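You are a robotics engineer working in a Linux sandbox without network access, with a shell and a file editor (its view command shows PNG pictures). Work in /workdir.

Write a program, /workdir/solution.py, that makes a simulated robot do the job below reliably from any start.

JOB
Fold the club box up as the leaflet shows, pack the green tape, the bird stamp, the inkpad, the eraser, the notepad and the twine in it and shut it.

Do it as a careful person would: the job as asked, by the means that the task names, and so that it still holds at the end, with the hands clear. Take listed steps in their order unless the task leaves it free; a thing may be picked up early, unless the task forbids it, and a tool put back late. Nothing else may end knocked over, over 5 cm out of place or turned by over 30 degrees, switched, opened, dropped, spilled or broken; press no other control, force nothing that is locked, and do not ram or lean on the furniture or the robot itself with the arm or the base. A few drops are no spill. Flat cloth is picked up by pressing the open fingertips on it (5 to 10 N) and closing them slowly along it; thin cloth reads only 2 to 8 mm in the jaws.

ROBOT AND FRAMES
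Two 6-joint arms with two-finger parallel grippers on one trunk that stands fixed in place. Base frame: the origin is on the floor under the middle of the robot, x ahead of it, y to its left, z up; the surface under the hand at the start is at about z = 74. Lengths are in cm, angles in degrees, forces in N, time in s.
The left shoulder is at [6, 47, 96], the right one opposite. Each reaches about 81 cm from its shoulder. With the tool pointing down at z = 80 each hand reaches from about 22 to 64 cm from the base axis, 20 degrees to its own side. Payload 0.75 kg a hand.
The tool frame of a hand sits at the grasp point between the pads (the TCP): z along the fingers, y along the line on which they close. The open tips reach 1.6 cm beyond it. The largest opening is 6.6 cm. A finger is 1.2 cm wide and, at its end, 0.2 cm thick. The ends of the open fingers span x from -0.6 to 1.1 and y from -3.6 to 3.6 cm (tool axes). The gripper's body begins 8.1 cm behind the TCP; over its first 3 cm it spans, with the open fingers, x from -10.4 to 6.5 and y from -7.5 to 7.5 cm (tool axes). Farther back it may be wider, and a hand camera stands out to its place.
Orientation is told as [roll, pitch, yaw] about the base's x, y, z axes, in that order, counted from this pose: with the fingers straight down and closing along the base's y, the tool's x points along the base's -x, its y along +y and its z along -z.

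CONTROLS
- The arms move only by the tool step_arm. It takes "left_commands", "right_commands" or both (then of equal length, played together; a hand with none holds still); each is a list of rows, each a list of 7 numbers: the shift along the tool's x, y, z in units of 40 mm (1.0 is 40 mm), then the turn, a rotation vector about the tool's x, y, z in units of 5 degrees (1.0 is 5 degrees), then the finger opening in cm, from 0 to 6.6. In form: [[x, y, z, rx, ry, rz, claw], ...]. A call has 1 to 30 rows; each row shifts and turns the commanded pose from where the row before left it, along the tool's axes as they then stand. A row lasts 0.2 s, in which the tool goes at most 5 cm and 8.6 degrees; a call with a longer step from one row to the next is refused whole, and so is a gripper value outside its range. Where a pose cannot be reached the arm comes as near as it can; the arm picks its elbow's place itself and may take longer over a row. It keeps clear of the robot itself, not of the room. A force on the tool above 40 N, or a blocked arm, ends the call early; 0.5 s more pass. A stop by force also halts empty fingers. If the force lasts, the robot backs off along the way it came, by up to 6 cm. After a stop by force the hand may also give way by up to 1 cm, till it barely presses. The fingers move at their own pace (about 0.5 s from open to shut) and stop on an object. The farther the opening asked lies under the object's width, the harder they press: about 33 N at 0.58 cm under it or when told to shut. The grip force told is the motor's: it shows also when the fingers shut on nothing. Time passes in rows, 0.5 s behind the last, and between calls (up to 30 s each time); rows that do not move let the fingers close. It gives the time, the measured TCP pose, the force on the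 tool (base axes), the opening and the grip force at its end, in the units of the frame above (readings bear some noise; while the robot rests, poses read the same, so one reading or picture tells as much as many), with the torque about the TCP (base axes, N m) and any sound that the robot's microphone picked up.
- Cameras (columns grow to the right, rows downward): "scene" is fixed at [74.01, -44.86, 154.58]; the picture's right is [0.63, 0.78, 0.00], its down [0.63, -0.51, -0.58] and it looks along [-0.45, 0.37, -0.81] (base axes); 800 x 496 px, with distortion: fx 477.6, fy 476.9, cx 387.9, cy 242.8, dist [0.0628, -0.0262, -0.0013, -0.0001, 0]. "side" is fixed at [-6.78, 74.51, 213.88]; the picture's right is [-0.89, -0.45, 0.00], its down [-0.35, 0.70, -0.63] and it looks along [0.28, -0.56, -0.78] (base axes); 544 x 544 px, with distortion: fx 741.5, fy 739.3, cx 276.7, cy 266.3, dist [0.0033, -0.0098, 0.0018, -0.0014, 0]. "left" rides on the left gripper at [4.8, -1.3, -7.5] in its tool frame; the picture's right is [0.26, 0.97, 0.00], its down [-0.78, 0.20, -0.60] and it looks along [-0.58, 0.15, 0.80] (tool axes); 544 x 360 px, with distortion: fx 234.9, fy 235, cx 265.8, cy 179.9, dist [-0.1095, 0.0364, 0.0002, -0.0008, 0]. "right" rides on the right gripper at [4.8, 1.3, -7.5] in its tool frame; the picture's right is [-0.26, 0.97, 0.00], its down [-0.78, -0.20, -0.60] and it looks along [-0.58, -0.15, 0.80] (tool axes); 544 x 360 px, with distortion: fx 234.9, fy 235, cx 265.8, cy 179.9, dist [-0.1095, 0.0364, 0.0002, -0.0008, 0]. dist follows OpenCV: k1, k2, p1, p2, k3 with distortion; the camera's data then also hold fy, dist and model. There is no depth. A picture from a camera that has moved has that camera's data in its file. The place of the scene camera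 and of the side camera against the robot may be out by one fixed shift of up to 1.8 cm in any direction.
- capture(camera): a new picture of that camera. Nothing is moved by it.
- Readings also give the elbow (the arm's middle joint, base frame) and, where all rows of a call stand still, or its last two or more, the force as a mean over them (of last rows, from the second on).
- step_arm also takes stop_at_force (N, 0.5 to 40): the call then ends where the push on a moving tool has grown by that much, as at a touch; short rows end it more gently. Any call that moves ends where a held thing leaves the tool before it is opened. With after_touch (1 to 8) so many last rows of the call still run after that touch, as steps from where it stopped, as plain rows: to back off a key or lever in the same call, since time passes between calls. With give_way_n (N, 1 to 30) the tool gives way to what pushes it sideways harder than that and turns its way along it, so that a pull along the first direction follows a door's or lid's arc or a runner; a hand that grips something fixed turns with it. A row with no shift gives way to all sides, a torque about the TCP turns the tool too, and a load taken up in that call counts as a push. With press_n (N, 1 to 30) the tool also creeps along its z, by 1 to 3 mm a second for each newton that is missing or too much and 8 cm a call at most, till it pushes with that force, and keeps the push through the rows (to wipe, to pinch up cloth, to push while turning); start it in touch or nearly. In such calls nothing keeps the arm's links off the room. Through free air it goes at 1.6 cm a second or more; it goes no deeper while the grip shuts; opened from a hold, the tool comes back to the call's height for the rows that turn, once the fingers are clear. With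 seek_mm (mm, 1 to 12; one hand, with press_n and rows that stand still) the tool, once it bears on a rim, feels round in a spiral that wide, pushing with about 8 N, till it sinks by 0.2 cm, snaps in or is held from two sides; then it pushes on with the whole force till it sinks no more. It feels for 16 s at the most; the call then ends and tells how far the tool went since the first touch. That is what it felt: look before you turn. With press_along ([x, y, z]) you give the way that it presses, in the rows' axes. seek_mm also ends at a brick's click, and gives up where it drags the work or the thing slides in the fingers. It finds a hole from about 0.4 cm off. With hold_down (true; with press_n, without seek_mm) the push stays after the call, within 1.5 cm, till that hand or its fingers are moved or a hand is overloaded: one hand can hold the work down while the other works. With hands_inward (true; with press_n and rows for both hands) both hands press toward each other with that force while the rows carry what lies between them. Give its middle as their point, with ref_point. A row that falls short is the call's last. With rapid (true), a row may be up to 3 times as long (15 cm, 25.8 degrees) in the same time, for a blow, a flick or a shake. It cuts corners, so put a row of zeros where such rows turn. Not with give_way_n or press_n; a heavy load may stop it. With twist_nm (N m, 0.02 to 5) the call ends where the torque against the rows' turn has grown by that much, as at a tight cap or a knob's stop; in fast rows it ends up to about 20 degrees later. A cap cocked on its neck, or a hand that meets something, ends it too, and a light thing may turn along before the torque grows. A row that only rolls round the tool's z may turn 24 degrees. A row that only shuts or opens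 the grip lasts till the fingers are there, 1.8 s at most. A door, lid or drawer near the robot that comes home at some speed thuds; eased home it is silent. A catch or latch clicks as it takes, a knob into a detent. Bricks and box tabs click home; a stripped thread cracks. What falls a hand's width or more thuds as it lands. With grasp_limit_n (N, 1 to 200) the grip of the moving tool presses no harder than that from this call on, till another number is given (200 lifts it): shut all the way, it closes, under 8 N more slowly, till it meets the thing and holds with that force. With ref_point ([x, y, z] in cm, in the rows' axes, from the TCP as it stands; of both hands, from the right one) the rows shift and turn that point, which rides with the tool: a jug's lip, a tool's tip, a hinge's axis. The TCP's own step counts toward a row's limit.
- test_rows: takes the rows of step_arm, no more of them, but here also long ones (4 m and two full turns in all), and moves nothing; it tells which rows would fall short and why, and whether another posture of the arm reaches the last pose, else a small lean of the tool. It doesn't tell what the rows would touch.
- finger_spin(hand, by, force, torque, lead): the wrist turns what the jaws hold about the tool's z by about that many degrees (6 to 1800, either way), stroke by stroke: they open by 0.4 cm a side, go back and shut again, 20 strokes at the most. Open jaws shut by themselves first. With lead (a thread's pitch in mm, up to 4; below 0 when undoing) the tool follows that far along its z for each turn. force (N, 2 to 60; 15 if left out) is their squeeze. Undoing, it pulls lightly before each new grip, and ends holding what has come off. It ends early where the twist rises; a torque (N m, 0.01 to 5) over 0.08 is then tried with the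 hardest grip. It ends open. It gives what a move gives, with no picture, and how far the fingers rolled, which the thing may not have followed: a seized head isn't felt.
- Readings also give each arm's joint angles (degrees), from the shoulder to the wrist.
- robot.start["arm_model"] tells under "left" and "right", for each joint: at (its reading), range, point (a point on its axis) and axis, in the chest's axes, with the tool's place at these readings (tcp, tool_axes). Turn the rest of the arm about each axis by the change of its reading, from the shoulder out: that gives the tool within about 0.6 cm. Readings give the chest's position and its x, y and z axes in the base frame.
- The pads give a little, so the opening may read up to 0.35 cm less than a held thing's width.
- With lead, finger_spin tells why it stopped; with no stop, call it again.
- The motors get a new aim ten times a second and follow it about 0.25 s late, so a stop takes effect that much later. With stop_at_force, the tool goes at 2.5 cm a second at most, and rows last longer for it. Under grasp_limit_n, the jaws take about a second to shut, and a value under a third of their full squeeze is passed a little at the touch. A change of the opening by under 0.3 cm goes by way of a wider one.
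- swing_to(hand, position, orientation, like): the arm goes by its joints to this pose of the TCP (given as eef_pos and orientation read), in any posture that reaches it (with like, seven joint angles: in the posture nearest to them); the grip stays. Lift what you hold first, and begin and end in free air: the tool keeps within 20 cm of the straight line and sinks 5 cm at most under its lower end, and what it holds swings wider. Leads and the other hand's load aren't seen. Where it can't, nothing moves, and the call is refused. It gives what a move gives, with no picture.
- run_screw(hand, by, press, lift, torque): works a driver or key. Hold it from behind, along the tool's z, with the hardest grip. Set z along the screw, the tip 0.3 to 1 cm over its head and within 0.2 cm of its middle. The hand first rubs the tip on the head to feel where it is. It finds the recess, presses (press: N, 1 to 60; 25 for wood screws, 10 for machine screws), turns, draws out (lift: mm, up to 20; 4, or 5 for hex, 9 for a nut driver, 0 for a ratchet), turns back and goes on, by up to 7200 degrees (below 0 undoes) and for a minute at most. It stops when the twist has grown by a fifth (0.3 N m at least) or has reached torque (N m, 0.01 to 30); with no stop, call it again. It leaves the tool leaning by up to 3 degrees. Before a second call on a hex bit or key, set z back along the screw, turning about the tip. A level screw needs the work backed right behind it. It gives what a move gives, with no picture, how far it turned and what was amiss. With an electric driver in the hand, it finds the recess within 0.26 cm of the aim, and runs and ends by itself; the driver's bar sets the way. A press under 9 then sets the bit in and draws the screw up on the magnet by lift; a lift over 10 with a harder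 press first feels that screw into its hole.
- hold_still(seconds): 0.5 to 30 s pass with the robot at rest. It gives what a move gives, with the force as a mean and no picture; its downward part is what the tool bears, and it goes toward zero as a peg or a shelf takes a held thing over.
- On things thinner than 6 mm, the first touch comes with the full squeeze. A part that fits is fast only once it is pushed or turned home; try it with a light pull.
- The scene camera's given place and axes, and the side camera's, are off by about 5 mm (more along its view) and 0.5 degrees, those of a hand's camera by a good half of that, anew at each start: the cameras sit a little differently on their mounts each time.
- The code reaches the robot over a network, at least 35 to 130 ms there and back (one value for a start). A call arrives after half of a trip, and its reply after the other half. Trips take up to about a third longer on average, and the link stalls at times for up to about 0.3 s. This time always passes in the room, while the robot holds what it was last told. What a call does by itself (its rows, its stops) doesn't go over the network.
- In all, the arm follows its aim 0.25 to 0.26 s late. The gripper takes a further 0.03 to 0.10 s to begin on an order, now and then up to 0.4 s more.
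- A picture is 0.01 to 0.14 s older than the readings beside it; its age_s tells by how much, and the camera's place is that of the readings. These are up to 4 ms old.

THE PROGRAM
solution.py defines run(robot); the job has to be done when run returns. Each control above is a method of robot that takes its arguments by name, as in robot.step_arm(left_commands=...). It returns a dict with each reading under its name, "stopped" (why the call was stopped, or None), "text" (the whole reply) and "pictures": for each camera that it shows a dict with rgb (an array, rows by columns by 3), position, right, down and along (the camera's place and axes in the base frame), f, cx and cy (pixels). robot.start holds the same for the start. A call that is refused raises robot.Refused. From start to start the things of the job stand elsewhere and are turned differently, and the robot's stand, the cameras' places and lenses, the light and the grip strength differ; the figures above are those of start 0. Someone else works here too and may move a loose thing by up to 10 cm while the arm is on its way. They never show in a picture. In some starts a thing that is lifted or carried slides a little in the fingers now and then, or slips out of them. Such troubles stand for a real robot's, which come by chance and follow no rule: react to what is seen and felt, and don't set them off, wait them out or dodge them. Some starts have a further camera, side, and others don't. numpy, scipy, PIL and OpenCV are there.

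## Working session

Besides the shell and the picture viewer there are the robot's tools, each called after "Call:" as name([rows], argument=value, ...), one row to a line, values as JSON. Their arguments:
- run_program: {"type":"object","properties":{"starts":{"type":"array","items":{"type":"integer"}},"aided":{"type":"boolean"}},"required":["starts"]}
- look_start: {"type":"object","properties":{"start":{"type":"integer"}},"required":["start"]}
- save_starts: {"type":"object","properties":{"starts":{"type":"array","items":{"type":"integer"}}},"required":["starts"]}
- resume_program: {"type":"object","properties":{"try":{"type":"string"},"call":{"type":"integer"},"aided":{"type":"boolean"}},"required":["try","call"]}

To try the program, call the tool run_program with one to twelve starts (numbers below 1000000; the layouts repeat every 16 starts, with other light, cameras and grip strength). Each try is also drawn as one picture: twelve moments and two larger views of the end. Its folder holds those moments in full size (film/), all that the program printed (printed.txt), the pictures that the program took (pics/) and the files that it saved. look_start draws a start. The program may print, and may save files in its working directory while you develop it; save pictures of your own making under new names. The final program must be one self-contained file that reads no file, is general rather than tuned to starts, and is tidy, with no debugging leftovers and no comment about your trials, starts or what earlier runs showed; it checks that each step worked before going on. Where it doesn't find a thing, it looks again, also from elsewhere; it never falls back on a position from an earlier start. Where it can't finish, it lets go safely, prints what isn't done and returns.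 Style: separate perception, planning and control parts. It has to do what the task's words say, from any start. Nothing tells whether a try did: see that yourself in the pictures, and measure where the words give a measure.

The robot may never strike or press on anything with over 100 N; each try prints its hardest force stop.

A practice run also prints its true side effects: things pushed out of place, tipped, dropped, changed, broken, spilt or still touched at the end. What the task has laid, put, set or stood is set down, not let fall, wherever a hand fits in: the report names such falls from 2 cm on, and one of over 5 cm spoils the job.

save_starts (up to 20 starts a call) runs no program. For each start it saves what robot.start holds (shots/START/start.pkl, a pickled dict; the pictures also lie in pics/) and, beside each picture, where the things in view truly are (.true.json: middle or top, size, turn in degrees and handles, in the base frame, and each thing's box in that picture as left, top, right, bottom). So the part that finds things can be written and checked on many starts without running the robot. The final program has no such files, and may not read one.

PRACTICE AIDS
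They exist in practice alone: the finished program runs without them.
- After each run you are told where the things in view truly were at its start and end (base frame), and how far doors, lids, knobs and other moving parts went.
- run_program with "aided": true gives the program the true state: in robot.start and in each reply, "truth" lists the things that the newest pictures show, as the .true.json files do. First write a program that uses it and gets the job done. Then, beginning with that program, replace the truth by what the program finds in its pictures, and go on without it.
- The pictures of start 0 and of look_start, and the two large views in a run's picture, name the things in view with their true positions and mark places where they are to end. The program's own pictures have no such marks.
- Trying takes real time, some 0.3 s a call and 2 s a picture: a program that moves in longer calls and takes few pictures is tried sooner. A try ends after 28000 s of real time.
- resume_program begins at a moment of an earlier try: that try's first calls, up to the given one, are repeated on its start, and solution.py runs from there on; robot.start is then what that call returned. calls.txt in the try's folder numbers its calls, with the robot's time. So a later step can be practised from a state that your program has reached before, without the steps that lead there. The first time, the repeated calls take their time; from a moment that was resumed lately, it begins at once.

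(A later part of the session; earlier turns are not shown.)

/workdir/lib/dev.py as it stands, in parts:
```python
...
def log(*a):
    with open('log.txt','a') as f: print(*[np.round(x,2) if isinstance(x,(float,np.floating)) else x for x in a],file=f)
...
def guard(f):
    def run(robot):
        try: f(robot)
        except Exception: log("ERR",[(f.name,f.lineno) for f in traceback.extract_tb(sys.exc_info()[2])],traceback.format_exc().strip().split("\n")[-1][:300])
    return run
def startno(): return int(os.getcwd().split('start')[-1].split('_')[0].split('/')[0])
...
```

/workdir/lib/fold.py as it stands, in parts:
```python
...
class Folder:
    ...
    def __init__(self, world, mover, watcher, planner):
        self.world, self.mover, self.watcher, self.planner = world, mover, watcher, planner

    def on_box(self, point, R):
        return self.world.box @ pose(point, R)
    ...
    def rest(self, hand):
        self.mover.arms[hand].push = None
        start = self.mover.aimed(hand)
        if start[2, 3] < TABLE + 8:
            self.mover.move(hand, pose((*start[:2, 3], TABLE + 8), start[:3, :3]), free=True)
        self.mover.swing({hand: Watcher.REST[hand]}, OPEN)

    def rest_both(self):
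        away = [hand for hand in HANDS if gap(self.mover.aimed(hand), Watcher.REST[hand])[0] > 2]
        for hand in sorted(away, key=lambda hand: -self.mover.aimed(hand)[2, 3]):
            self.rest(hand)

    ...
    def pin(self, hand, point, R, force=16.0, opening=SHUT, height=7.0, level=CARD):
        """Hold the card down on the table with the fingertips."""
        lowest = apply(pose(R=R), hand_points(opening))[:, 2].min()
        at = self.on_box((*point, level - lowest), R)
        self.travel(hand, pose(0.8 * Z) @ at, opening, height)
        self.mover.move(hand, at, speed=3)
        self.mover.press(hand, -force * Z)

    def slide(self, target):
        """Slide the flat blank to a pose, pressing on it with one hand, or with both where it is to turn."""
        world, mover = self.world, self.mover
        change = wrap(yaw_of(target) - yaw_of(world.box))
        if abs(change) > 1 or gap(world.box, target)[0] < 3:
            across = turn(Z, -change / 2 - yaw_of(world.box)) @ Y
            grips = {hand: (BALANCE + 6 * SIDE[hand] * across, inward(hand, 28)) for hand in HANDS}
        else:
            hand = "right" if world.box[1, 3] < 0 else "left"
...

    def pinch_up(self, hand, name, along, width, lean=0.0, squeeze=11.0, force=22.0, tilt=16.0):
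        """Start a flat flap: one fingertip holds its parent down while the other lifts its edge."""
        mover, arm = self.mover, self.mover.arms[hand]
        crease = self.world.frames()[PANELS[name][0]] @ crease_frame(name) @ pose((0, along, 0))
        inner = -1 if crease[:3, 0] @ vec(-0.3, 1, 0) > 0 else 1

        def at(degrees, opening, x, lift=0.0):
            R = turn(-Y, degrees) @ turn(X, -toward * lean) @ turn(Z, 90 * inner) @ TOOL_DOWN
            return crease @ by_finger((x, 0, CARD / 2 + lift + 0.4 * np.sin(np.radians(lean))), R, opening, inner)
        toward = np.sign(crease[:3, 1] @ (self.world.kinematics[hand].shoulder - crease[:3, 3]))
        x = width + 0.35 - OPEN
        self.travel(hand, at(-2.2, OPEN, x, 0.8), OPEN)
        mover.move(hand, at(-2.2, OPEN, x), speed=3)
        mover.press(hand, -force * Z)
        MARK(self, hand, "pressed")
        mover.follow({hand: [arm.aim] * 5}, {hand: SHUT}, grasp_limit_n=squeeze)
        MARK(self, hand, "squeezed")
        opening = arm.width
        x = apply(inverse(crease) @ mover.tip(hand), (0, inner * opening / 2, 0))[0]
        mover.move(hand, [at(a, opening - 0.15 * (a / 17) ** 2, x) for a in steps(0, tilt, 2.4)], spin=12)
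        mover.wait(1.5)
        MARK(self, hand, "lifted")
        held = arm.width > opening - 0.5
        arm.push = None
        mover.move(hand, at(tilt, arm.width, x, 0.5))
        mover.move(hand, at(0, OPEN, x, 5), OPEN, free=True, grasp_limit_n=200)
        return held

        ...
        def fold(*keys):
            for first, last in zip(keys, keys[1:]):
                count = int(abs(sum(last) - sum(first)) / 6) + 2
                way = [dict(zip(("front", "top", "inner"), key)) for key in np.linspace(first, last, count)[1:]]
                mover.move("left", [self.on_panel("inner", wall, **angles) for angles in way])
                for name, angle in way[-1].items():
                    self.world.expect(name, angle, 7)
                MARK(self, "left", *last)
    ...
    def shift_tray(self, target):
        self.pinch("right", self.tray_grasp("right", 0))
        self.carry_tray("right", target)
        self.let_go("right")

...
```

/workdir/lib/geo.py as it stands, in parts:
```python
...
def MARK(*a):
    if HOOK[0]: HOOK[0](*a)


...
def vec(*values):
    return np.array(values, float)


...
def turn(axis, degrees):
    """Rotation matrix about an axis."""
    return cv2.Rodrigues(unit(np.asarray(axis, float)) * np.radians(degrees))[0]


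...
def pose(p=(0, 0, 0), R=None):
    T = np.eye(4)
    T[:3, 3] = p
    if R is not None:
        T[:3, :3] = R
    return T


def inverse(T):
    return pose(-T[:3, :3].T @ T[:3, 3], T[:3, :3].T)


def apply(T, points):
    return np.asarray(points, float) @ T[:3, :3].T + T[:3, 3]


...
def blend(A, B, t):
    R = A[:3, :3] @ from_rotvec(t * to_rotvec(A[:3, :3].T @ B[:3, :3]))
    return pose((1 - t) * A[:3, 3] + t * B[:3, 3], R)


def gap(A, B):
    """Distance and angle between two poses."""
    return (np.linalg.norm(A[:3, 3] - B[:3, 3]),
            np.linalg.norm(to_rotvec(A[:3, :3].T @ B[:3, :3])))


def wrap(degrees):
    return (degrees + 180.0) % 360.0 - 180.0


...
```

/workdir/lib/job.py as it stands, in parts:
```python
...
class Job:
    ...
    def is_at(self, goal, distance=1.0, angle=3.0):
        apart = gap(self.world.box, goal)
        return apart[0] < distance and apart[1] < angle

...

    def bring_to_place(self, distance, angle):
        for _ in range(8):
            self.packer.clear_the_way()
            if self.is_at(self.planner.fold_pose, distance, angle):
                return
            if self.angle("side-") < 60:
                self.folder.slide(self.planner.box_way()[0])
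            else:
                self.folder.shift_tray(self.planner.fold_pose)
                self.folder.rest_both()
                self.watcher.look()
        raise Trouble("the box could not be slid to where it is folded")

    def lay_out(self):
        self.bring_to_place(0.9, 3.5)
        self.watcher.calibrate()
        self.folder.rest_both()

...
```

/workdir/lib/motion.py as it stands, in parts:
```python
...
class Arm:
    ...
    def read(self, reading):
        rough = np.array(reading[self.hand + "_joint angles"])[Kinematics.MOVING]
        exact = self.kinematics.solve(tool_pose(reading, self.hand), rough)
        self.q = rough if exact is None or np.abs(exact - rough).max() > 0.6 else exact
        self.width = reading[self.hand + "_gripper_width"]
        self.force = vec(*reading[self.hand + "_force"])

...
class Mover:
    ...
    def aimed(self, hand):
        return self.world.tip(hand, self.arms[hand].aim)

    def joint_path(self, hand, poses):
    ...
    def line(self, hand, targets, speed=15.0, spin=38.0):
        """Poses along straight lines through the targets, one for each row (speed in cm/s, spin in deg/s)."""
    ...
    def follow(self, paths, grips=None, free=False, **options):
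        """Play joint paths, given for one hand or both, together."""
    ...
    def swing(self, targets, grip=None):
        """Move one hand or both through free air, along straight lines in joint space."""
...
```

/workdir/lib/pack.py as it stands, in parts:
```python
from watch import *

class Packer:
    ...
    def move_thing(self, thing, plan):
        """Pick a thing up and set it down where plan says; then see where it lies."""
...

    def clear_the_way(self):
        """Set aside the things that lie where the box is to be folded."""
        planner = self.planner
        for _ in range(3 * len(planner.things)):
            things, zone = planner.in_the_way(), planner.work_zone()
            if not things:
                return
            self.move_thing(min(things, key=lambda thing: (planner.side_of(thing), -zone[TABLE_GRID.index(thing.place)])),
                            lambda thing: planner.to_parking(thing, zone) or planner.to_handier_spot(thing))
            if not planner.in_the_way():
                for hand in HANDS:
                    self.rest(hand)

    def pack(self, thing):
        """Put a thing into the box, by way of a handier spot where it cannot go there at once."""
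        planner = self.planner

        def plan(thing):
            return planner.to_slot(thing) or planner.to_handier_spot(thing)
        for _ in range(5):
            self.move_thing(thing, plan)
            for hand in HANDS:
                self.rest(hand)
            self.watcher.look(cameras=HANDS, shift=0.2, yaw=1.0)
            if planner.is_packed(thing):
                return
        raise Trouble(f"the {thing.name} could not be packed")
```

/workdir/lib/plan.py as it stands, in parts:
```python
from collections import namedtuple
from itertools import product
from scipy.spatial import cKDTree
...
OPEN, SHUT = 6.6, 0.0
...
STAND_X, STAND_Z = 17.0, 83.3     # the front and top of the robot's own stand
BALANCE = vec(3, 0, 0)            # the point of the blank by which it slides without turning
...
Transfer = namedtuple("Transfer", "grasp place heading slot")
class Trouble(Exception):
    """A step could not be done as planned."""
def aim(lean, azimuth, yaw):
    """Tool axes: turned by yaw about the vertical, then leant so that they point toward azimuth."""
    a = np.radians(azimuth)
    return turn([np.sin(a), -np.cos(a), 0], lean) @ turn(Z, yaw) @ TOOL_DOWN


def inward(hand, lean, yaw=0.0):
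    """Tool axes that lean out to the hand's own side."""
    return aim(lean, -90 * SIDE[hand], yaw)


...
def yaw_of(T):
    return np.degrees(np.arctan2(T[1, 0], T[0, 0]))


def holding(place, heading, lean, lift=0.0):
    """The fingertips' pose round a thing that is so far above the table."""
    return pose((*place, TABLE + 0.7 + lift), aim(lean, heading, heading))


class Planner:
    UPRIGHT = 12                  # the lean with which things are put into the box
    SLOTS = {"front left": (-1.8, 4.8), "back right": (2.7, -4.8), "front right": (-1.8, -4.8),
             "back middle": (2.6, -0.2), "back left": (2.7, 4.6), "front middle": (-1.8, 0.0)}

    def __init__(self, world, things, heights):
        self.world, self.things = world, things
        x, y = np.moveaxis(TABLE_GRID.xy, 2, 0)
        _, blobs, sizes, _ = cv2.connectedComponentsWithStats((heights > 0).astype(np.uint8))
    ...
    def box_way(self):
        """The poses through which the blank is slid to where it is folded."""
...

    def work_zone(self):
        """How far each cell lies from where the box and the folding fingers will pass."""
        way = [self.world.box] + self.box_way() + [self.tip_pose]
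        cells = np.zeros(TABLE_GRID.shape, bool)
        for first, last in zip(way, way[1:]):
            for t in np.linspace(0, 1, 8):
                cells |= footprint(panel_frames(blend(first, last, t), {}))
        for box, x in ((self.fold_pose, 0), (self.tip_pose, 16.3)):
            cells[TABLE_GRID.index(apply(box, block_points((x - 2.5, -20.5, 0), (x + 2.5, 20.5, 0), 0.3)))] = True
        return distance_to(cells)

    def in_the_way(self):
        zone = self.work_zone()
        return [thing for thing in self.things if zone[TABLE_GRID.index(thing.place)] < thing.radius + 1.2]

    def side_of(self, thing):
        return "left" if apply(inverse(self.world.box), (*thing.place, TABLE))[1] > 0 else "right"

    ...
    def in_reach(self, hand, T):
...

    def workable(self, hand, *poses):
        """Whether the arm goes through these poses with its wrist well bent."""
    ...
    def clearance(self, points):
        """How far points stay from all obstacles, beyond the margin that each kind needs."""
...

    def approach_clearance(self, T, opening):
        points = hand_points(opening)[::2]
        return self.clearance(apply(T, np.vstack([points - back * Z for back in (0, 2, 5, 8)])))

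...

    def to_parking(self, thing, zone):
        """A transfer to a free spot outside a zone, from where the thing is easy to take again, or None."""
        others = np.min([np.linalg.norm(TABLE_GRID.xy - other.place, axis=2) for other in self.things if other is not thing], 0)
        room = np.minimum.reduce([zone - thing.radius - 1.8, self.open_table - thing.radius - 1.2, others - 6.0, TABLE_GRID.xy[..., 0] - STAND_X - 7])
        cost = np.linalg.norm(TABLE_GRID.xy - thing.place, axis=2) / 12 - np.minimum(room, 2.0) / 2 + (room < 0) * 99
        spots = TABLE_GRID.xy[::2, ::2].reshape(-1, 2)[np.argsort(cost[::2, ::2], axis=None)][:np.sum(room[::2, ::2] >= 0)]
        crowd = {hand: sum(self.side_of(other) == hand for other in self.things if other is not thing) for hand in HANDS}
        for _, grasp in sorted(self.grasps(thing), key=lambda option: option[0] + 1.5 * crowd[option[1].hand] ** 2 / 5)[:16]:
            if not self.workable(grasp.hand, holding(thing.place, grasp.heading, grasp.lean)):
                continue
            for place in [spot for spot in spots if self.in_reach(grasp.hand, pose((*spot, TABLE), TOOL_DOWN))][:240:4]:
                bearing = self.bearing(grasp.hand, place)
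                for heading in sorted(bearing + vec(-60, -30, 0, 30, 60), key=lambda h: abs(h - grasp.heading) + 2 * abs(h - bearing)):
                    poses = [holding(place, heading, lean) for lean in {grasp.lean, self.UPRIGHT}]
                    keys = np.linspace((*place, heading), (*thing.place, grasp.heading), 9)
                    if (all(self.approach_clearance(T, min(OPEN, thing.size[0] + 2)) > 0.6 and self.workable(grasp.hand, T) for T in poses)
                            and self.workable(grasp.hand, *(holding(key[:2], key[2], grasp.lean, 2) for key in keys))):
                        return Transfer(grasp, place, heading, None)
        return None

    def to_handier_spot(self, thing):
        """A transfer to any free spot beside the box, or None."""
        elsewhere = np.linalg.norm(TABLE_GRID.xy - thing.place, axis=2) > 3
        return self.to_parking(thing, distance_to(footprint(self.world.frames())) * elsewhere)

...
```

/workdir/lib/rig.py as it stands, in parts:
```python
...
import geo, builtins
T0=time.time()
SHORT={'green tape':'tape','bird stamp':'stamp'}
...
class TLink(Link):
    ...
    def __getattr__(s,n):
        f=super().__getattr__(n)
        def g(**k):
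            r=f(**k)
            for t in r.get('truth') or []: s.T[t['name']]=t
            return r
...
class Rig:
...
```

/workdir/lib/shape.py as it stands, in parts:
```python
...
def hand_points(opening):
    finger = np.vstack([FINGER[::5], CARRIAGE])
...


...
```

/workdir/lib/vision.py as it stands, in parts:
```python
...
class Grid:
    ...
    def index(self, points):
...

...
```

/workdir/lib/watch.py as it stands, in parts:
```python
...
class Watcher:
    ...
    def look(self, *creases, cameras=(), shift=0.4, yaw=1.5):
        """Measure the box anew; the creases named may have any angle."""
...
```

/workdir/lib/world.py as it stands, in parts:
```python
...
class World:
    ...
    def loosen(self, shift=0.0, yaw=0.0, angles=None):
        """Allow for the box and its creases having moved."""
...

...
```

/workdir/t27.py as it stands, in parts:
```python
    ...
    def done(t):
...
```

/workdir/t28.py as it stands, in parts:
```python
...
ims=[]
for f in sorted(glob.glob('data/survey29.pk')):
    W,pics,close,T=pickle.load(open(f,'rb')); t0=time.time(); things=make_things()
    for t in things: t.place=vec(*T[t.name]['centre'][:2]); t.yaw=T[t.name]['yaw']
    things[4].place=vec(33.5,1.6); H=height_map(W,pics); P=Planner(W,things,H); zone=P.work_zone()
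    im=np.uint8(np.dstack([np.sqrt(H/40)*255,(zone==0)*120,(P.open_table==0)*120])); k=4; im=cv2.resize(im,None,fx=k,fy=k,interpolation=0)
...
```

```bash
cd /workdir; python - <<'E'
import re
s=open('lib/plan.py').read()
a=s.index('    def to_parking'); b=s.index('    def to_handier_spot')
s=s[:a]+'''    def spots(self, thing, zone, spare):
        """Free spots outside a zone, some way apart from each other, the nearest and roomiest first."""
        cells = TABLE_GRID.xy
        others = np.min([np.linalg.norm(cells - other.place, axis=2) - other.radius for other in self.things if other is not thing], 0)
        room = np.minimum.reduce([zone - 1.3, self.open_table - 0.8, others - 1.2, cells[..., 0] - STAND_X - 4.5]) - thing.radius
        cost = np.linalg.norm(cells - thing.place, axis=2) / 12 - np.minimum(room, 2.5) / 2
        free, spots = cells[room >= spare][np.argsort(cost[room >= spare])], []
        while len(free) and len(spots) < 150:
            spots.append(free[0])
            free = free[np.linalg.norm(free - free[0], axis=1) > 2.2]
        return spots

    def to_parking(self, thing, zone):
        """A transfer to a free spot outside a zone, from where the thing is easy to take again, or None."""
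        crowd = {hand: sum(self.side_of(other) == hand for other in self.things if other is not thing) for hand in HANDS}
        grasps = sorted(self.grasps(thing), key=lambda option: option[0] + 0.3 * crowd[option[1].hand] ** 2)
        kinds = {}
        for _, grasp in grasps:
            kind = grasp.hand, grasp.lean
            if kind not in kinds and self.workable(grasp.hand, holding(thing.place, grasp.heading, grasp.lean)):
                kinds[kind] = grasp
        for spare, grasp in product((0.6, 0.0), list(kinds.values())[:4]):
            hand, opening = grasp.hand, min(OPEN, max(grasp.width, thing.size[1]) + 1.4 + spare)
            spots = [spot for spot in self.spots(thing, zone, spare)
                     if self.in_reach(hand, holding(spot, self.bearing(hand, spot), self.UPRIGHT))]
            for place in spots[:25]:
                bearing = self.bearing(hand, place)
                for heading in sorted(bearing + vec(-70, -35, 0, 35, 70), key=lambda h: abs(h - grasp.heading) + 2 * abs(h - bearing)):
                    poses = [holding(place, heading, lean) for lean in {grasp.lean, self.UPRIGHT}]
                    keys = np.linspace((*place, heading), (*thing.place, grasp.heading), 7)
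                    if (all(self.approach_clearance(T, opening) > 0.2 + spare for T in poses) and self.workable(hand, *poses)
                            and self.workable(hand, *(holding(key[:2], key[2], grasp.lean, 2) for key in keys))):
                        return Transfer(grasp, place, heading, None)
        return None

'''+s[b:]
s=s.replace('''        points = hand_points(opening)[::2]
        return self.clearance(apply(T, np.vstack([points - back * Z for back in (0, 2, 5, 8)])))''','''        return self.clearance(apply(T, approach_points(round(opening, 1))))''')
s=s.replace('''class Planner:''','''@lru_cache(None)
def approach_points(opening):
    """Points on all that the hand sweeps as it comes down along its fingers."""
    points = np.vstack([hand_points(opening) - back * Z for back in (0, 2, 5, 8)])
    cells = np.round(points / np.where(points[:, 2:] > -3, 0.3, 1.2))
    return points[np.unique(np.c_[cells, points[:, 2] > -3], axis=0, return_index=True)[1]]


class Planner:''')
s=s.replace('from itertools import product','from functools import lru_cache\nfrom itertools import product')
open('lib/plan.py','w').write(s)
s=open('lib/rig.py').read()
s=s.replace("""        def g(**k):
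""","""        def g(**k):
            if time.time()-T0>LIMIT[0]: log('WATCHDOG'); raise Watchdog()
""")
s=s.replace("T0=time.time()","T0=time.time(); LIMIT=[900]\nclass Watchdog(BaseException): pass")
open('lib/rig.py','w').write(s)
s=open('lib/dev.py').read()
s=s.replace("except Exception: log(\"ERR\"","except BaseException: log(\"ERR\"")
open('lib/dev.py','w').write(s)
E
sed -i 's/survey29.pk/survey*.pk/; s/things\[4\].place=vec(33.5,1.6); /things[4].place=vec(33.5,1.6) if "29" in f else things[4].place; /' t28.py; time python t28.py; python -c "
import sys; sys.path[:0]=['lib']
from plan import *
print(len(approach_points(5.0)),len(hand_points(5.0)))"
```

```text
16 2s 36.5 43.0 green l h-60 l12 ->[28. 16.] h-90 lift 1.3 | erase l h-42 l12 ->[40.  20.5] h-3 lift 1.3
17 1s 36.5 43.0 erase l h-73 l42 ->[55.5 13.5] h-69 lift 1.3 | notep l h-57 l12 ->[52.5 22. ] h-28 lift 1.3
23 2s 36.5 43.25 green l h-45 l12 ->[50.5 21. ] h-30 lift 1.3 | erase l h-11 l12 ->[56.  13.5] h-34 lift 1.3 | notep l h-77 l12 ->[29.  19.5] h-50 lift 1.3
24 1s 36.5 40.0 green l h-60 l12 ->[28. 16.] h-90 lift 1.3 | erase l h-29 l34 ->[55.5 13.5] h-69 lift 1.3
26 4s 36.5 42.0 bird  r h-17 l12 ->[ 48. -36.] h15 lift 1.3 | inkpa r h-44 l12 ->[ 62.5 -32.5] h-21 lift 1.3 | erase r h128 l24 ->[ 26.5 -32.5] h105 lift 1.3 | notep r h57 l24 ->[ 34.5 -36.5] h90 lift 1.3 | twine r h15 l12 ->[ 55.  -32.5] h16 lift 1.3
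29 2s 35.0 38.5 green l h-60 l12 ->[27.5 15. ] h-91 lift 1.3 | erase r h29 l42 ->[ 46. -41.] h-61 lift 1.3 | notep l h-15 l12 ->[54. 12.] h-1 lift 1.3
1830 2734
real	0m17.110s
user	0m16.654s
sys	0m0.596s
```

View /workdir/v/a.png

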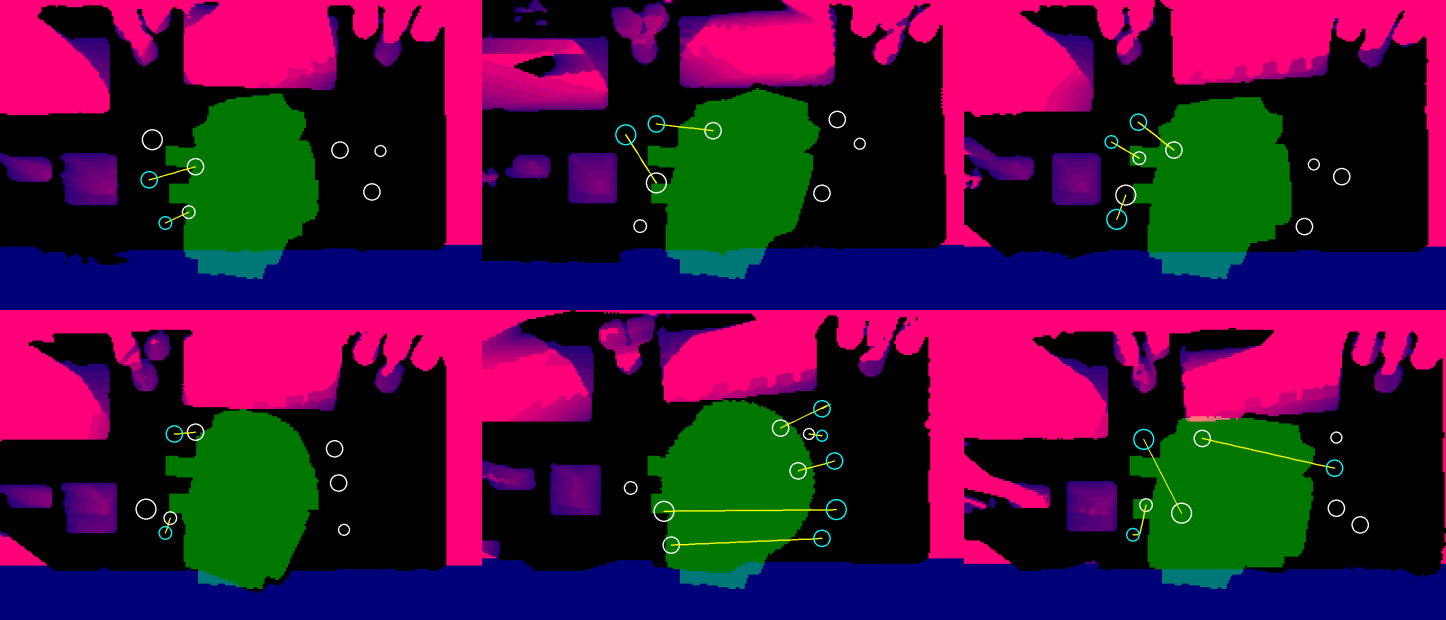

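```bash
cd /workdir; python - <<'E'
s=open('lib/fold.py').read()
a=s.index('    def slide(self'); b=s.index('    def pinch_up')
s=s[:a]+'''    def slide(self, target, points=None, force=8.0):
        """Slide the flat blank to a pose, pressing on it with one hand, or with both where it is to turn."""
        world, mover = self.world, self.mover
        if points or abs(wrap(yaw_of(target) - yaw_of(world.box))) > 2.5:
            grips = {hand: (point, inward(hand, 20)) for hand, point in (points or self.planner.turning_points(target)).items()}
        else:
            hand = "right" if world.box[1, 3] < 0 else "left"
            bearing = self.planner.bearing(hand, apply(world.box, BALANCE)[:2])
            grips = {hand: (BALANCE, aim(15, bearing, bearing))}
        mover.swing({hand: pose(apply(world.box, point) + 9 * Z, R) for hand, (point, R) in grips.items()})
        start = world.box
        self.watcher.look(cameras=grips)
        if gap(start, world.box)[0] > 2:
            return
        start = world.box
        for hand, (point, R) in grips.items():
            self.pin(hand, point[:2], start[:3, :3].T @ R, force)
        distance, angle = gap(start, target)
        shares = np.linspace(0, 1, int(max(distance / 1.2, angle / 4)) + 2)[1:]
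        boxes = [blend(start @ pose(BALANCE), target @ pose(BALANCE), t) @ pose(-BALANCE) for t in shares]
        held = {hand: apply(inverse(start), mover.aimed(hand)[:3, 3]) for hand in grips}
        mover.follow({hand: mover.joint_path(hand, [pose(apply(box, held[hand]), R) for box in boxes]) for hand, (_, R) in grips.items()})
        for hand in grips:
            MARK(self, hand, "slid")
        world.put(target)
        world.loosen(1.0, 5.0)
        for hand in grips:
            mover.arms[hand].push = None
        mover.follow({hand: mover.joint_path(hand, mover.line(hand, [pose(9 * Z) @ mover.tip(hand)])) for hand in grips}, None, True)
        self.watcher.look(cameras=(*HANDS, "scene"))

'''+s[b:]
open('lib/fold.py','w').write(s)
s=open('lib/plan.py').read()
s=s.replace('''    def work_zone(self):''','''    def turning_points(self, target):
        """For each hand a point on a small outer panel: pressing on these, the hands can turn the blank."""
        points = [vec(x, side * y, 0) for x, y in ((-8, 11.2), (0, 11.4), (7.8, 11.2), (16.5, 10.5), (22.3, 0)) for side in (1, -1)]
        boxes = self.world.box, target

        def handy(hand, point):
            poses = [pose(apply(box, point), inward(hand, 20)) for box in boxes]
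            return min(T[0, 3] for T in poses) > STAND_X + 7 and self.workable(hand, *poses)

        def worth(pair):
            apart = [box[:3, :3] @ (pair[0] - pair[1]) for box in boxes]
            return min(d[1] for d in apart) + np.linalg.norm(apart[0])
        pairs = list(product(*([point for point in points if handy(hand, point)] for hand in HANDS)))
        if not pairs or worth(max(pairs, key=worth)) < 30:
            raise Trouble("the blank cannot be turned from here")
        return dict(zip(HANDS, max(pairs, key=worth)))

    def work_zone(self):''')
s=s.replace("cells[..., 0] - STAND_X - 4.5])","cells[..., 0] - STAND_X - 4.5, 60 - cells[..., 0]])")
open('lib/plan.py','w').write(s)
s=open('lib/pack.py').read()
a=s.index('    def clear_the_way'); b=s.index('    def pack(')
s=s[:a]+'''    def clear_the_way(self):
        """Set aside the things that lie where the box is to be folded, as far as that can be done."""
        planner = self.planner
        while True:
            zone = planner.work_zone()
            things = [thing for thing in planner.in_the_way() if self.tries[thing.name] < 4]
            if not things:
                break
            thing = min(things, key=lambda thing: (self.tries[thing.name], planner.side_of(thing), -zone[TABLE_GRID.index(thing.place)]))
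            self.tries[thing.name] += 1
            try:
                self.move_thing(thing, lambda thing: planner.to_parking(thing, zone))
            except Trouble as trouble:
                print(trouble)
                MARK(self, "trouble", trouble)
        for hand in HANDS:
            self.rest(hand)

'''+s[b:]
s=s.replace("self.planner = world, mover, watcher, planner\n","self.planner = world, mover, watcher, planner\n        self.tries = Counter()\n")
s=s.replace("from watch import *","from collections import Counter\nfrom watch import *")
open('lib/pack.py','w').write(s)
s=open('lib/job.py').read()
a=s.index('    def bring_to_place'); b=s.index('    def lay_out')
s=s[:a]+'''    def bring_to_place(self, distance, angle):
        for attempt in range(7):
            if self.planner.in_the_way():
                self.packer.clear_the_way()
            if self.is_at(self.planner.fold_pose, distance + 0.15 * attempt, angle + attempt):
                return
            if self.angle("side-") < 60:
                self.folder.slide(self.planner.box_way()[0])
            else:
                self.folder.shift_tray(self.planner.fold_pose)
                self.folder.rest_both()
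                self.watcher.look()
        raise Trouble("the box could not be slid to where it is folded")

'''+s[b:]
s=s.replace("self.bring_to_place(0.9, 3.5)","self.bring_to_place(1.0, 4.0)")
open('lib/job.py','w').write(s)
E
cat > solution.py <<'E'
import sys; sys.path[:0]=['/workdir/lib','/workdir']
from rig import *
@guard
def run(robot):
    LIMIT[0]=720
    R=Rig(robot)
    if startno()!=5: return R.run(0,11)
    R.run(0,0); J=R.job; W=R.W
    for pts,f,d in ((((0,11.4),(0,-11.4)),8,20),(((7.8,11.2),(-8,-11.2)),8,-20),(((0,11.4),(0,-11.4)),3,20),(((7.8,11.2),(-8,-11.2)),3,-20)):
        B=W.box; log('TRY',pts,f,d)
        J.folder.slide(B@pose(BALANCE,turn(Z,d))@pose(-BALANCE),{h:vec(*p,0) for h,p in zip(HANDS,pts)},f)
E
```

```text
(no output)
```

Call:
run_program(starts=[5,14,0,12], aided=true)

```text
start 5: the program ran to its end; ended at 120 s after 89 calls; force stops 0; side effects: none; picture: runs/052_start5/film.png
truly, at the start (base frame, cm): club box middle [34.8, -8.9, 74.1], turned -97.0 degrees; green tape middle [51.4, 9.8, 74.9], turned 176.0 degrees; club box inside top [34.9, -8.9, 74.3], turned -97.0 degrees; bird stamp middle [48.2, -32.4, 75.0], turned -174.0 degrees; inkpad middle [33.7, -33.4, 74.9], turned -136.0 degrees; eraser middle [32.4, 21.2, 74.8], turned -60.0 degrees; notepad middle [61.3, 8.1, 74.8], turned -108.0 degrees; twine middle [30.8, -27.5, 75.0], turned -108.0 degrees; club box left side middle [36.1, 2.4, 74.1], turned to 0.0 degrees (shut 90.0, open 0.0); club box left front ear middle [28.0, 3.4, 74.1], turned to -0.0 degrees (shut 90.0, open 0.0); club box right back ear middle [41.2, -21.2, 74.1], turned to 0.0 degrees (shut 90.0, open 0.0); club box left back ear middle [43.9, 1.5, 74.1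], turned to 0.0 degrees (shut 90.0, open 0.0); club box right lid wing middle [49.0, -21.0, 74.1], turned to 0.0 degrees (shut 90.0, open 0.0); club box right side middle [33.4, -20.3, 74.1], turned to 0.0 degrees (shut 90.0, open 0.0); club box front wall middle [26.9, -8.0, 74.1], turned to -0.0 degrees (shut 90.0, open 0.0); club box wall top middle [24.3, -7.7, 74.1], turned to -0.0 degrees (shut 90.0, open 0.0)
truly, at the end (base frame, cm): club box middle [36.6, -9.5, 74.1], turned -103.0 degrees; green tape middle [51.4, 9.8, 74.9], turned 176.0 degrees; club box inside top [36.8, -9.5, 74.3], turned -103.0 degrees; bird stamp middle [48.2, -32.4, 75.0], turned -174.0 degrees; inkpad middle [33.7, -33.4, 74.9], turned -136.0 degrees; eraser middle [32.4, 21.2, 74.8], turned -60.0 degrees; notepad middle [61.3, 8.1, 74.8], turned -108.0 degrees; twine middle [30.8, -27.5, 75.0], turned -108.0 degrees; club box left back ear middle [46.8, -0.1, 74.2], turned to 0.0 degrees (shut 90.0, open 0.0); club box right front ear middle [26.1, -18.8, 74.2], turned to 0.0 degrees (shut 90.0, open 0.0); club box left lid wing middle [54.1, -2.9, 74.2], turned to 0.0 degrees (shut 90.0, open 0.0); club box left side middle [39.1, 1.6, 74.2], turned to 0.0 degrees (shut 90.0, open 0.0); club box right side middle [34.1, -20.6, 74.2], turned to 0.0 degrees (shut 90.0, open 0.0); club box front wall middle [28.9, -7.7, 74.2], turned to 0.1 degrees (shut 90.0, open 0.0); club box wall top middle [26.4, -7.1, 74.2], turned to -0.0 degrees (shut 90.0, open 0.0); club box back wall middle [44.3, -11.3, 74.2], turned to 0.0 degrees (shut 90.0, open 0.0)
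truly, parts that move: club box left side turns from 90 (shut) to 0 (open) degrees: 0 at the start, 0 to 0 on the way, 0 at the end; club box left front ear turns from 90 (shut) to 0 (open) degrees: -0 at the start, -0 to 0.2 on the way, 0.2 at the end; club box right back ear turns from 90 (shut) to 0 (open) degrees: 0 at the start, 0 to 0.2 on the way, 0.2 at the end; club box left back ear turns from 90 (shut) to 0 (open) degrees: 0 at the start, 0 to 0.1 on the way, 0 at the end; club box right lid wing turns from 90 (shut) to 0 (open) degrees: 0 at the start, 0 to 0 on the way, 0 at the end; club box right side turns from 90 (shut) to 0 (open) degrees: 0 at the start, 0 to 0 on the way, 0 at the end; club box front wall turns from 90 (shut) to 0 (open) degrees: -0 at the start, -0 to 0.1 on the way, 0.1 at the end; club box wall top turns from 90 (shut) to 0 (open) degrees: -0 at the start, -0 to -0 on the way, -0 at the end

start 14: the program ran to its end; ended at 433 s after 257 calls; force stops 0; side effects: club box front is still touched; club box roll is still touched; picture: runs/052_start14/film.png
truly, at the start (base frame, cm): club box middle [36.7, -11.8, 74.1], turned -90.0 degrees; green tape middle [52.3, 8.0, 74.9], turned -169.0 degrees; club box inside top [36.8, -11.8, 74.3], turned -90.0 degrees; bird stamp middle [28.2, -38.6, 75.0], turned -63.0 degrees; inkpad middle [28.0, -31.6, 74.9], turned 152.0 degrees; eraser middle [39.3, 8.6, 74.8], turned 16.0 degrees; notepad middle [29.5, 6.4, 74.8], turned -126.0 degrees; twine middle [47.7, -39.8, 75.0], turned -46.0 degrees; club box left front ear middle [28.5, -0.4, 74.1], turned to -0.0 degrees (shut 90.0, open 0.0); club box left side middle [36.7, -0.4, 74.1], turned to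 0.0 degrees (shut 90.0, open 0.0); club box front wall middle [28.7, -11.8, 74.1], turned to -0.0 degrees (shut 90.0, open 0.0); club box wall top middle [26.1, -11.8, 74.1], turned to -0.0 degrees (shut 90.0, open 0.0); club box inner wall middle [23.6, -11.8, 74.1], turned to -0.0 degrees (shut 90.0, open 0.0); club box left back ear middle [44.5, -0.4, 74.1], turned to 0.0 degrees (shut 90.0, open 0.0); club box right side middle [36.7, -23.2, 74.1], turned to 0.0 degrees (shut 90.0, open 0.0); club box right back ear middle [44.5, -23.2, 74.1], turned to 0.0 degrees (shut 90.0, open 0.0)
truly, at the end (base frame, cm): club box middle [36.0, -6.5, 74.2], turned -92.0 degrees; green tape middle [55.5, 12.3, 74.9], turned -159.0 degrees; club box inside top [36.1, -6.5, 74.3], turned -92.0 degrees; bird stamp middle [28.2, -38.6, 75.0], turned -63.0 degrees; inkpad middle [28.0, -31.6, 74.9], turned 152.0 degrees; eraser middle [27.7, 17.2, 74.8], turned -88.0 degrees; notepad middle [47.7, 22.5, 74.8], turned -120.0 degrees; twine middle [47.7, -39.8, 75.0], turned -46.0 degrees; club box right front ear middle [30.3, -12.9, 76.7], turned to 87.4 degrees (shut 90.0, open 0.0); club box left back ear middle [44.1, 3.2, 76.3], turned to -7.2 degrees (shut 90.0, open 0.0); club box wall top middle [25.4, -6.2, 74.1], turned to 1.1 degrees (shut 90.0, open 0.0); club box front wall middle [28.0, -6.3, 74.1], turned to -0.1 degrees (shut 90.0, open 0.0); club box inner wall middle [22.9, -6.1, 74.2], turned to 0.0 degrees (shut 90.0, open 0.0); club box left lid wing middle [51.8, 3.4, 74.2], turned to 0.3 degrees (shut 90.0, open 0.0); club box right side middle [35.7, -15.9, 76.4], turned to 83.4 degrees (shut 90.0, open 0.0); club box left side middle [36.2, 3.1, 76.4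], turned to 78.6 degrees (shut 90.0, open 0.0)
truly, parts that move: club box left front ear turns from 90 (shut) to 0 (open) degrees: -0 at the start, -19.8 to 149.2 on the way, 87.1 at the end; club box left side turns from 90 (shut) to 0 (open) degrees: 0 at the start, 0 to 143.2 on the way, 78.6 at the end; club box front wall turns from 90 (shut) to 0 (open) degrees: -0 at the start, -0.1 to 1.2 on the way, -0.1 at the end; club box wall top turns from 90 (shut) to 0 (open) degrees: -0 at the start, -0 to 1.1 on the way, 1.1 at the end; club box inner wall turns from 90 (shut) to 0 (open) degrees: -0 at the start, -0 to -0 on the way, 0 at the end; club box left back ear turns from 90 (shut) to 0 (open) degrees: 0 at the start, -19.8 to 0.3 on the way, -7.2 at the end; club box right side turns from 90 (shut) to 0 (open) degrees: 0 at the start, 0 to 143.8 on the way, 83.4 at the end; club box right back ear turns from 90 (shut) to 0 (open) degrees: 0 at the start, -21.5 to 147.7 on the way, 86.4 at the end

start 0: the program ran to its end; ended at 421 s after 257 calls; force stops 0; side effects: club box front is still touched; club box roll is still touched; club box left back ear is still touched; picture: runs/052_start0/film.png
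truly, at the start (base frame, cm): club box middle [39.0, -12.1, 74.1], turned -84.0 degrees; green tape middle [31.0, 9.5, 74.9], turned -33.0 degrees; club box inside top [39.2, -12.0, 74.3], turned -84.0 degrees; bird stamp middle [36.7, -41.3, 75.0], turned 105.0 degrees; inkpad middle [48.3, -32.4, 74.9], turned 150.0 degrees; eraser middle [43.7, 7.7, 74.8], turned 138.0 degrees; notepad middle [51.2, 19.7, 74.8], turned -13.0 degrees; twine middle [48.1, -43.7, 75.0], turned -168.0 degrees; club box left side middle [37.8, -0.7, 74.1], turned to 0.0 degrees (shut 90.0, open 0.0); club box left front ear middle [29.7, -1.6, 74.1], turned to -0.0 degrees (shut 90.0, open 0.0); club box right front ear middle [32.1, -24.2, 74.1], turned to -0.0 degrees (shut 90.0, open 0.0); club box right side middle [40.2, -23.4, 74.1], turned to 0.0 degrees (shut 90.0, open 0.0); club box left back ear middle [45.6, 0.1, 74.1], turned to 0.0 degrees (shut 90.0, open 0.0); club box right back ear middle [48.0, -22.6, 74.1], turned to 0.0 degrees (shut 90.0, open 0.0); club box front wall middle [31.1, -12.9, 74.1], turned to -0.0 degrees (shut 90.0, open 0.0); club box left lid wing middle [53.4, -0.2, 74.1], turned to 0.0 degrees (shut 90.0, open 0.0)
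truly, at the end (base frame, cm): club box middle [35.6, -6.5, 74.2], turned -89.0 degrees; green tape middle [27.9, 15.7, 74.9], turned -63.0 degrees; club box inside top [35.7, -6.5, 74.3], turned -89.0 degrees; bird stamp middle [36.7, -41.3, 75.0], turned 105.0 degrees; inkpad middle [48.3, -32.4, 74.9], turned 150.0 degrees; eraser middle [40.3, 20.1, 74.8], turned 142.0 degrees; notepad middle [51.2, 19.7, 74.8], turned -13.0 degrees; twine middle [48.1, -43.7, 75.0], turned -168.0 degrees; club box left back ear middle [42.6, 1.3, 76.6], turned to 45.0 degrees (shut 90.0, open 0.0); club box right front ear middle [30.2, -13.3, 76.9], turned to 87.3 degrees (shut 90.0, open 0.0); club box wall top middle [25.1, -6.6, 74.1], turned to 1.0 degrees (shut 90.0, open 0.0); club box front wall middle [27.6, -6.6, 74.1], turned to -0.1 degrees (shut 90.0, open 0.0); club box inner wall middle [22.5, -6.7, 74.2], turned to 0.0 degrees (shut 90.0, open 0.0); club box left side middle [35.4, 3.0, 76.4], turned to 82.7 degrees (shut 90.0, open 0.0); club box back wall middle [43.5, -6.3, 74.2], turned to 0.0 degrees (shut 90.0, open 0.0); club box left lid wing middle [51.0, 4.1, 74.2], turned to 0.2 degrees (shut 90.0, open 0.0)
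truly, parts that move: club box left side turns from 90 (shut) to 0 (open) degrees: 0 at the start, 0 to 143.1 on the way, 82.7 at the end; club box left front ear turns from 90 (shut) to 0 (open) degrees: -0 at the start, -19.7 to 149.1 on the way, 87 at the end; club box right front ear turns from 90 (shut) to 0 (open) degrees: -0 at the start, -15.7 to 149.5 on the way, 87.3 at the end; club box right side turns from 90 (shut) to 0 (open) degrees: 0 at the start, 0 to 141.8 on the way, 79 at the end; club box left back ear turns from 90 (shut) to 0 (open) degrees: 0 at the start, -19.6 to 45 on the way, 45 at the end; club box right back ear turns from 90 (shut) to 0 (open) degrees: 0 at the start, -15.7 to 149.8 on the way, 87.5 at the end; club box front wall turns from 90 (shut) to 0 (open) degrees: -0 at the start, -0.1 to 0.5 on the way, -0.1 at the end; club box left lid wing turns from 90 (shut) to 0 (open) degrees: 0 at the start, 0 to 0.2 on the way, 0.2 at the end

start 12: the program ran to its end; ended at 47 s after 34 calls; force stops 0; side effects: none; picture: runs/052_start12/film.png
truly, at the start (base frame, cm): club box middle [40.3, -14.8, 74.1], turned -86.0 degrees; green tape middle [52.5, 4.3, 74.9], turned 108.0 degrees; club box inside top [40.5, -14.8, 74.3], turned -86.0 degrees; bird stamp middle [43.3, -37.0, 75.0], turned 178.0 degrees; inkpad middle [57.7, -32.8, 74.9], turned 5.0 degrees; eraser middle [37.3, 5.9, 74.8], turned -92.0 degrees; notepad middle [59.6, 5.4, 74.8], turned 75.0 degrees; twine middle [49.7, -35.8, 75.0], turned -119.0 degrees; club box right front ear middle [33.0, -26.8, 74.1], turned to -0.0 degrees (shut 90.0, open 0.0); club box right side middle [41.1, -26.2, 74.1], turned to 0.0 degrees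 (shut 90.0, open 0.0); club box front wall middle [32.4, -15.4, 74.1], turned to -0.0 degrees (shut 90.0, open 0.0); club box right back ear middle [49.0, -25.6, 74.1], turned to 0.0 degrees (shut 90.0, open 0.0); club box wall top middle [29.9, -15.6, 74.1], turned to -0.0 degrees (shut 90.0, open 0.0); club box inner wall middle [27.3, -15.7, 74.1], turned to -0.0 degrees (shut 90.0, open 0.0); club box left side middle [39.5, -3.4, 74.1], turned to 0.0 degrees (shut 90.0, open 0.0); club box left front ear middle [31.4, -4.0, 74.1], turned to -0.0 degrees (shut 90.0, open 0.0)
truly, at the end (base frame, cm): club box middle [40.3, -14.8, 74.1], turned -86.0 degrees; green tape middle [52.5, 4.3, 74.9], turned 108.0 degrees; club box inside top [40.5, -14.8, 74.3], turned -86.0 degrees; bird stamp middle [43.3, -37.0, 75.0], turned 178.0 degrees; inkpad middle [57.7, -32.8, 74.9], turned 5.0 degrees; eraser middle [37.3, 5.9, 74.8], turned -92.0 degrees; notepad middle [59.6, 5.4, 74.8], turned 75.0 degrees; twine middle [49.7, -35.8, 75.0], turned -119.0 degrees; club box front wall middle [32.4, -15.4, 74.1], turned to -0.0 degrees (shut 90.0, open 0.0); club box right side middle [41.1, -26.2, 74.1], turned to 0.0 degrees (shut 90.0, open 0.0); club box right front ear middle [33.0, -26.8, 74.1], turned to -0.0 degrees (shut 90.0, open 0.0); club box wall top middle [29.9, -15.6, 74.1], turned to -0.0 degrees (shut 90.0, open 0.0); club box left side middle [39.5, -3.4, 74.1], turned to 0.0 degrees (shut 90.0, open 0.0); club box left front ear middle [31.4, -4.0, 74.1], turned to -0.0 degrees (shut 90.0, open 0.0); club box inner wall middle [27.3, -15.7, 74.1], turned to -0.0 degrees (shut 90.0, open 0.0); club box back wall middle [48.3, -14.3, 74.1], turned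 to -0.0 degrees (shut 90.0, open 0.0)
truly, parts that move: club box right front ear turns from 90 (shut) to 0 (open) degrees: -0 at the start, -0 to -0 on the way, -0 at the end; club box right side turns from 90 (shut) to 0 (open) degrees: 0 at the start, 0 to 0 on the way, 0 at the end; club box front wall turns from 90 (shut) to 0 (open) degrees: -0 at the start, -0 to -0 on the way, -0 at the end; club box right back ear turns from 90 (shut) to 0 (open) degrees: 0 at the start, 0 to 0 on the way, 0 at the end; club box wall top turns from 90 (shut) to 0 (open) degrees: -0 at the start, -0 to -0 on the way, -0 at the end; club box inner wall turns from 90 (shut) to 0 (open) degrees: -0 at the start, -0 to -0 on the way, -0 at the end; club box left side turns from 90 (shut) to 0 (open) degrees: 0 at the start, 0 to 0 on the way, 0 at the end; club box left front ear turns from 90 (shut) to 0 (open) degrees: -0 at the start, -0 to -0 on the way, -0 at the end
```

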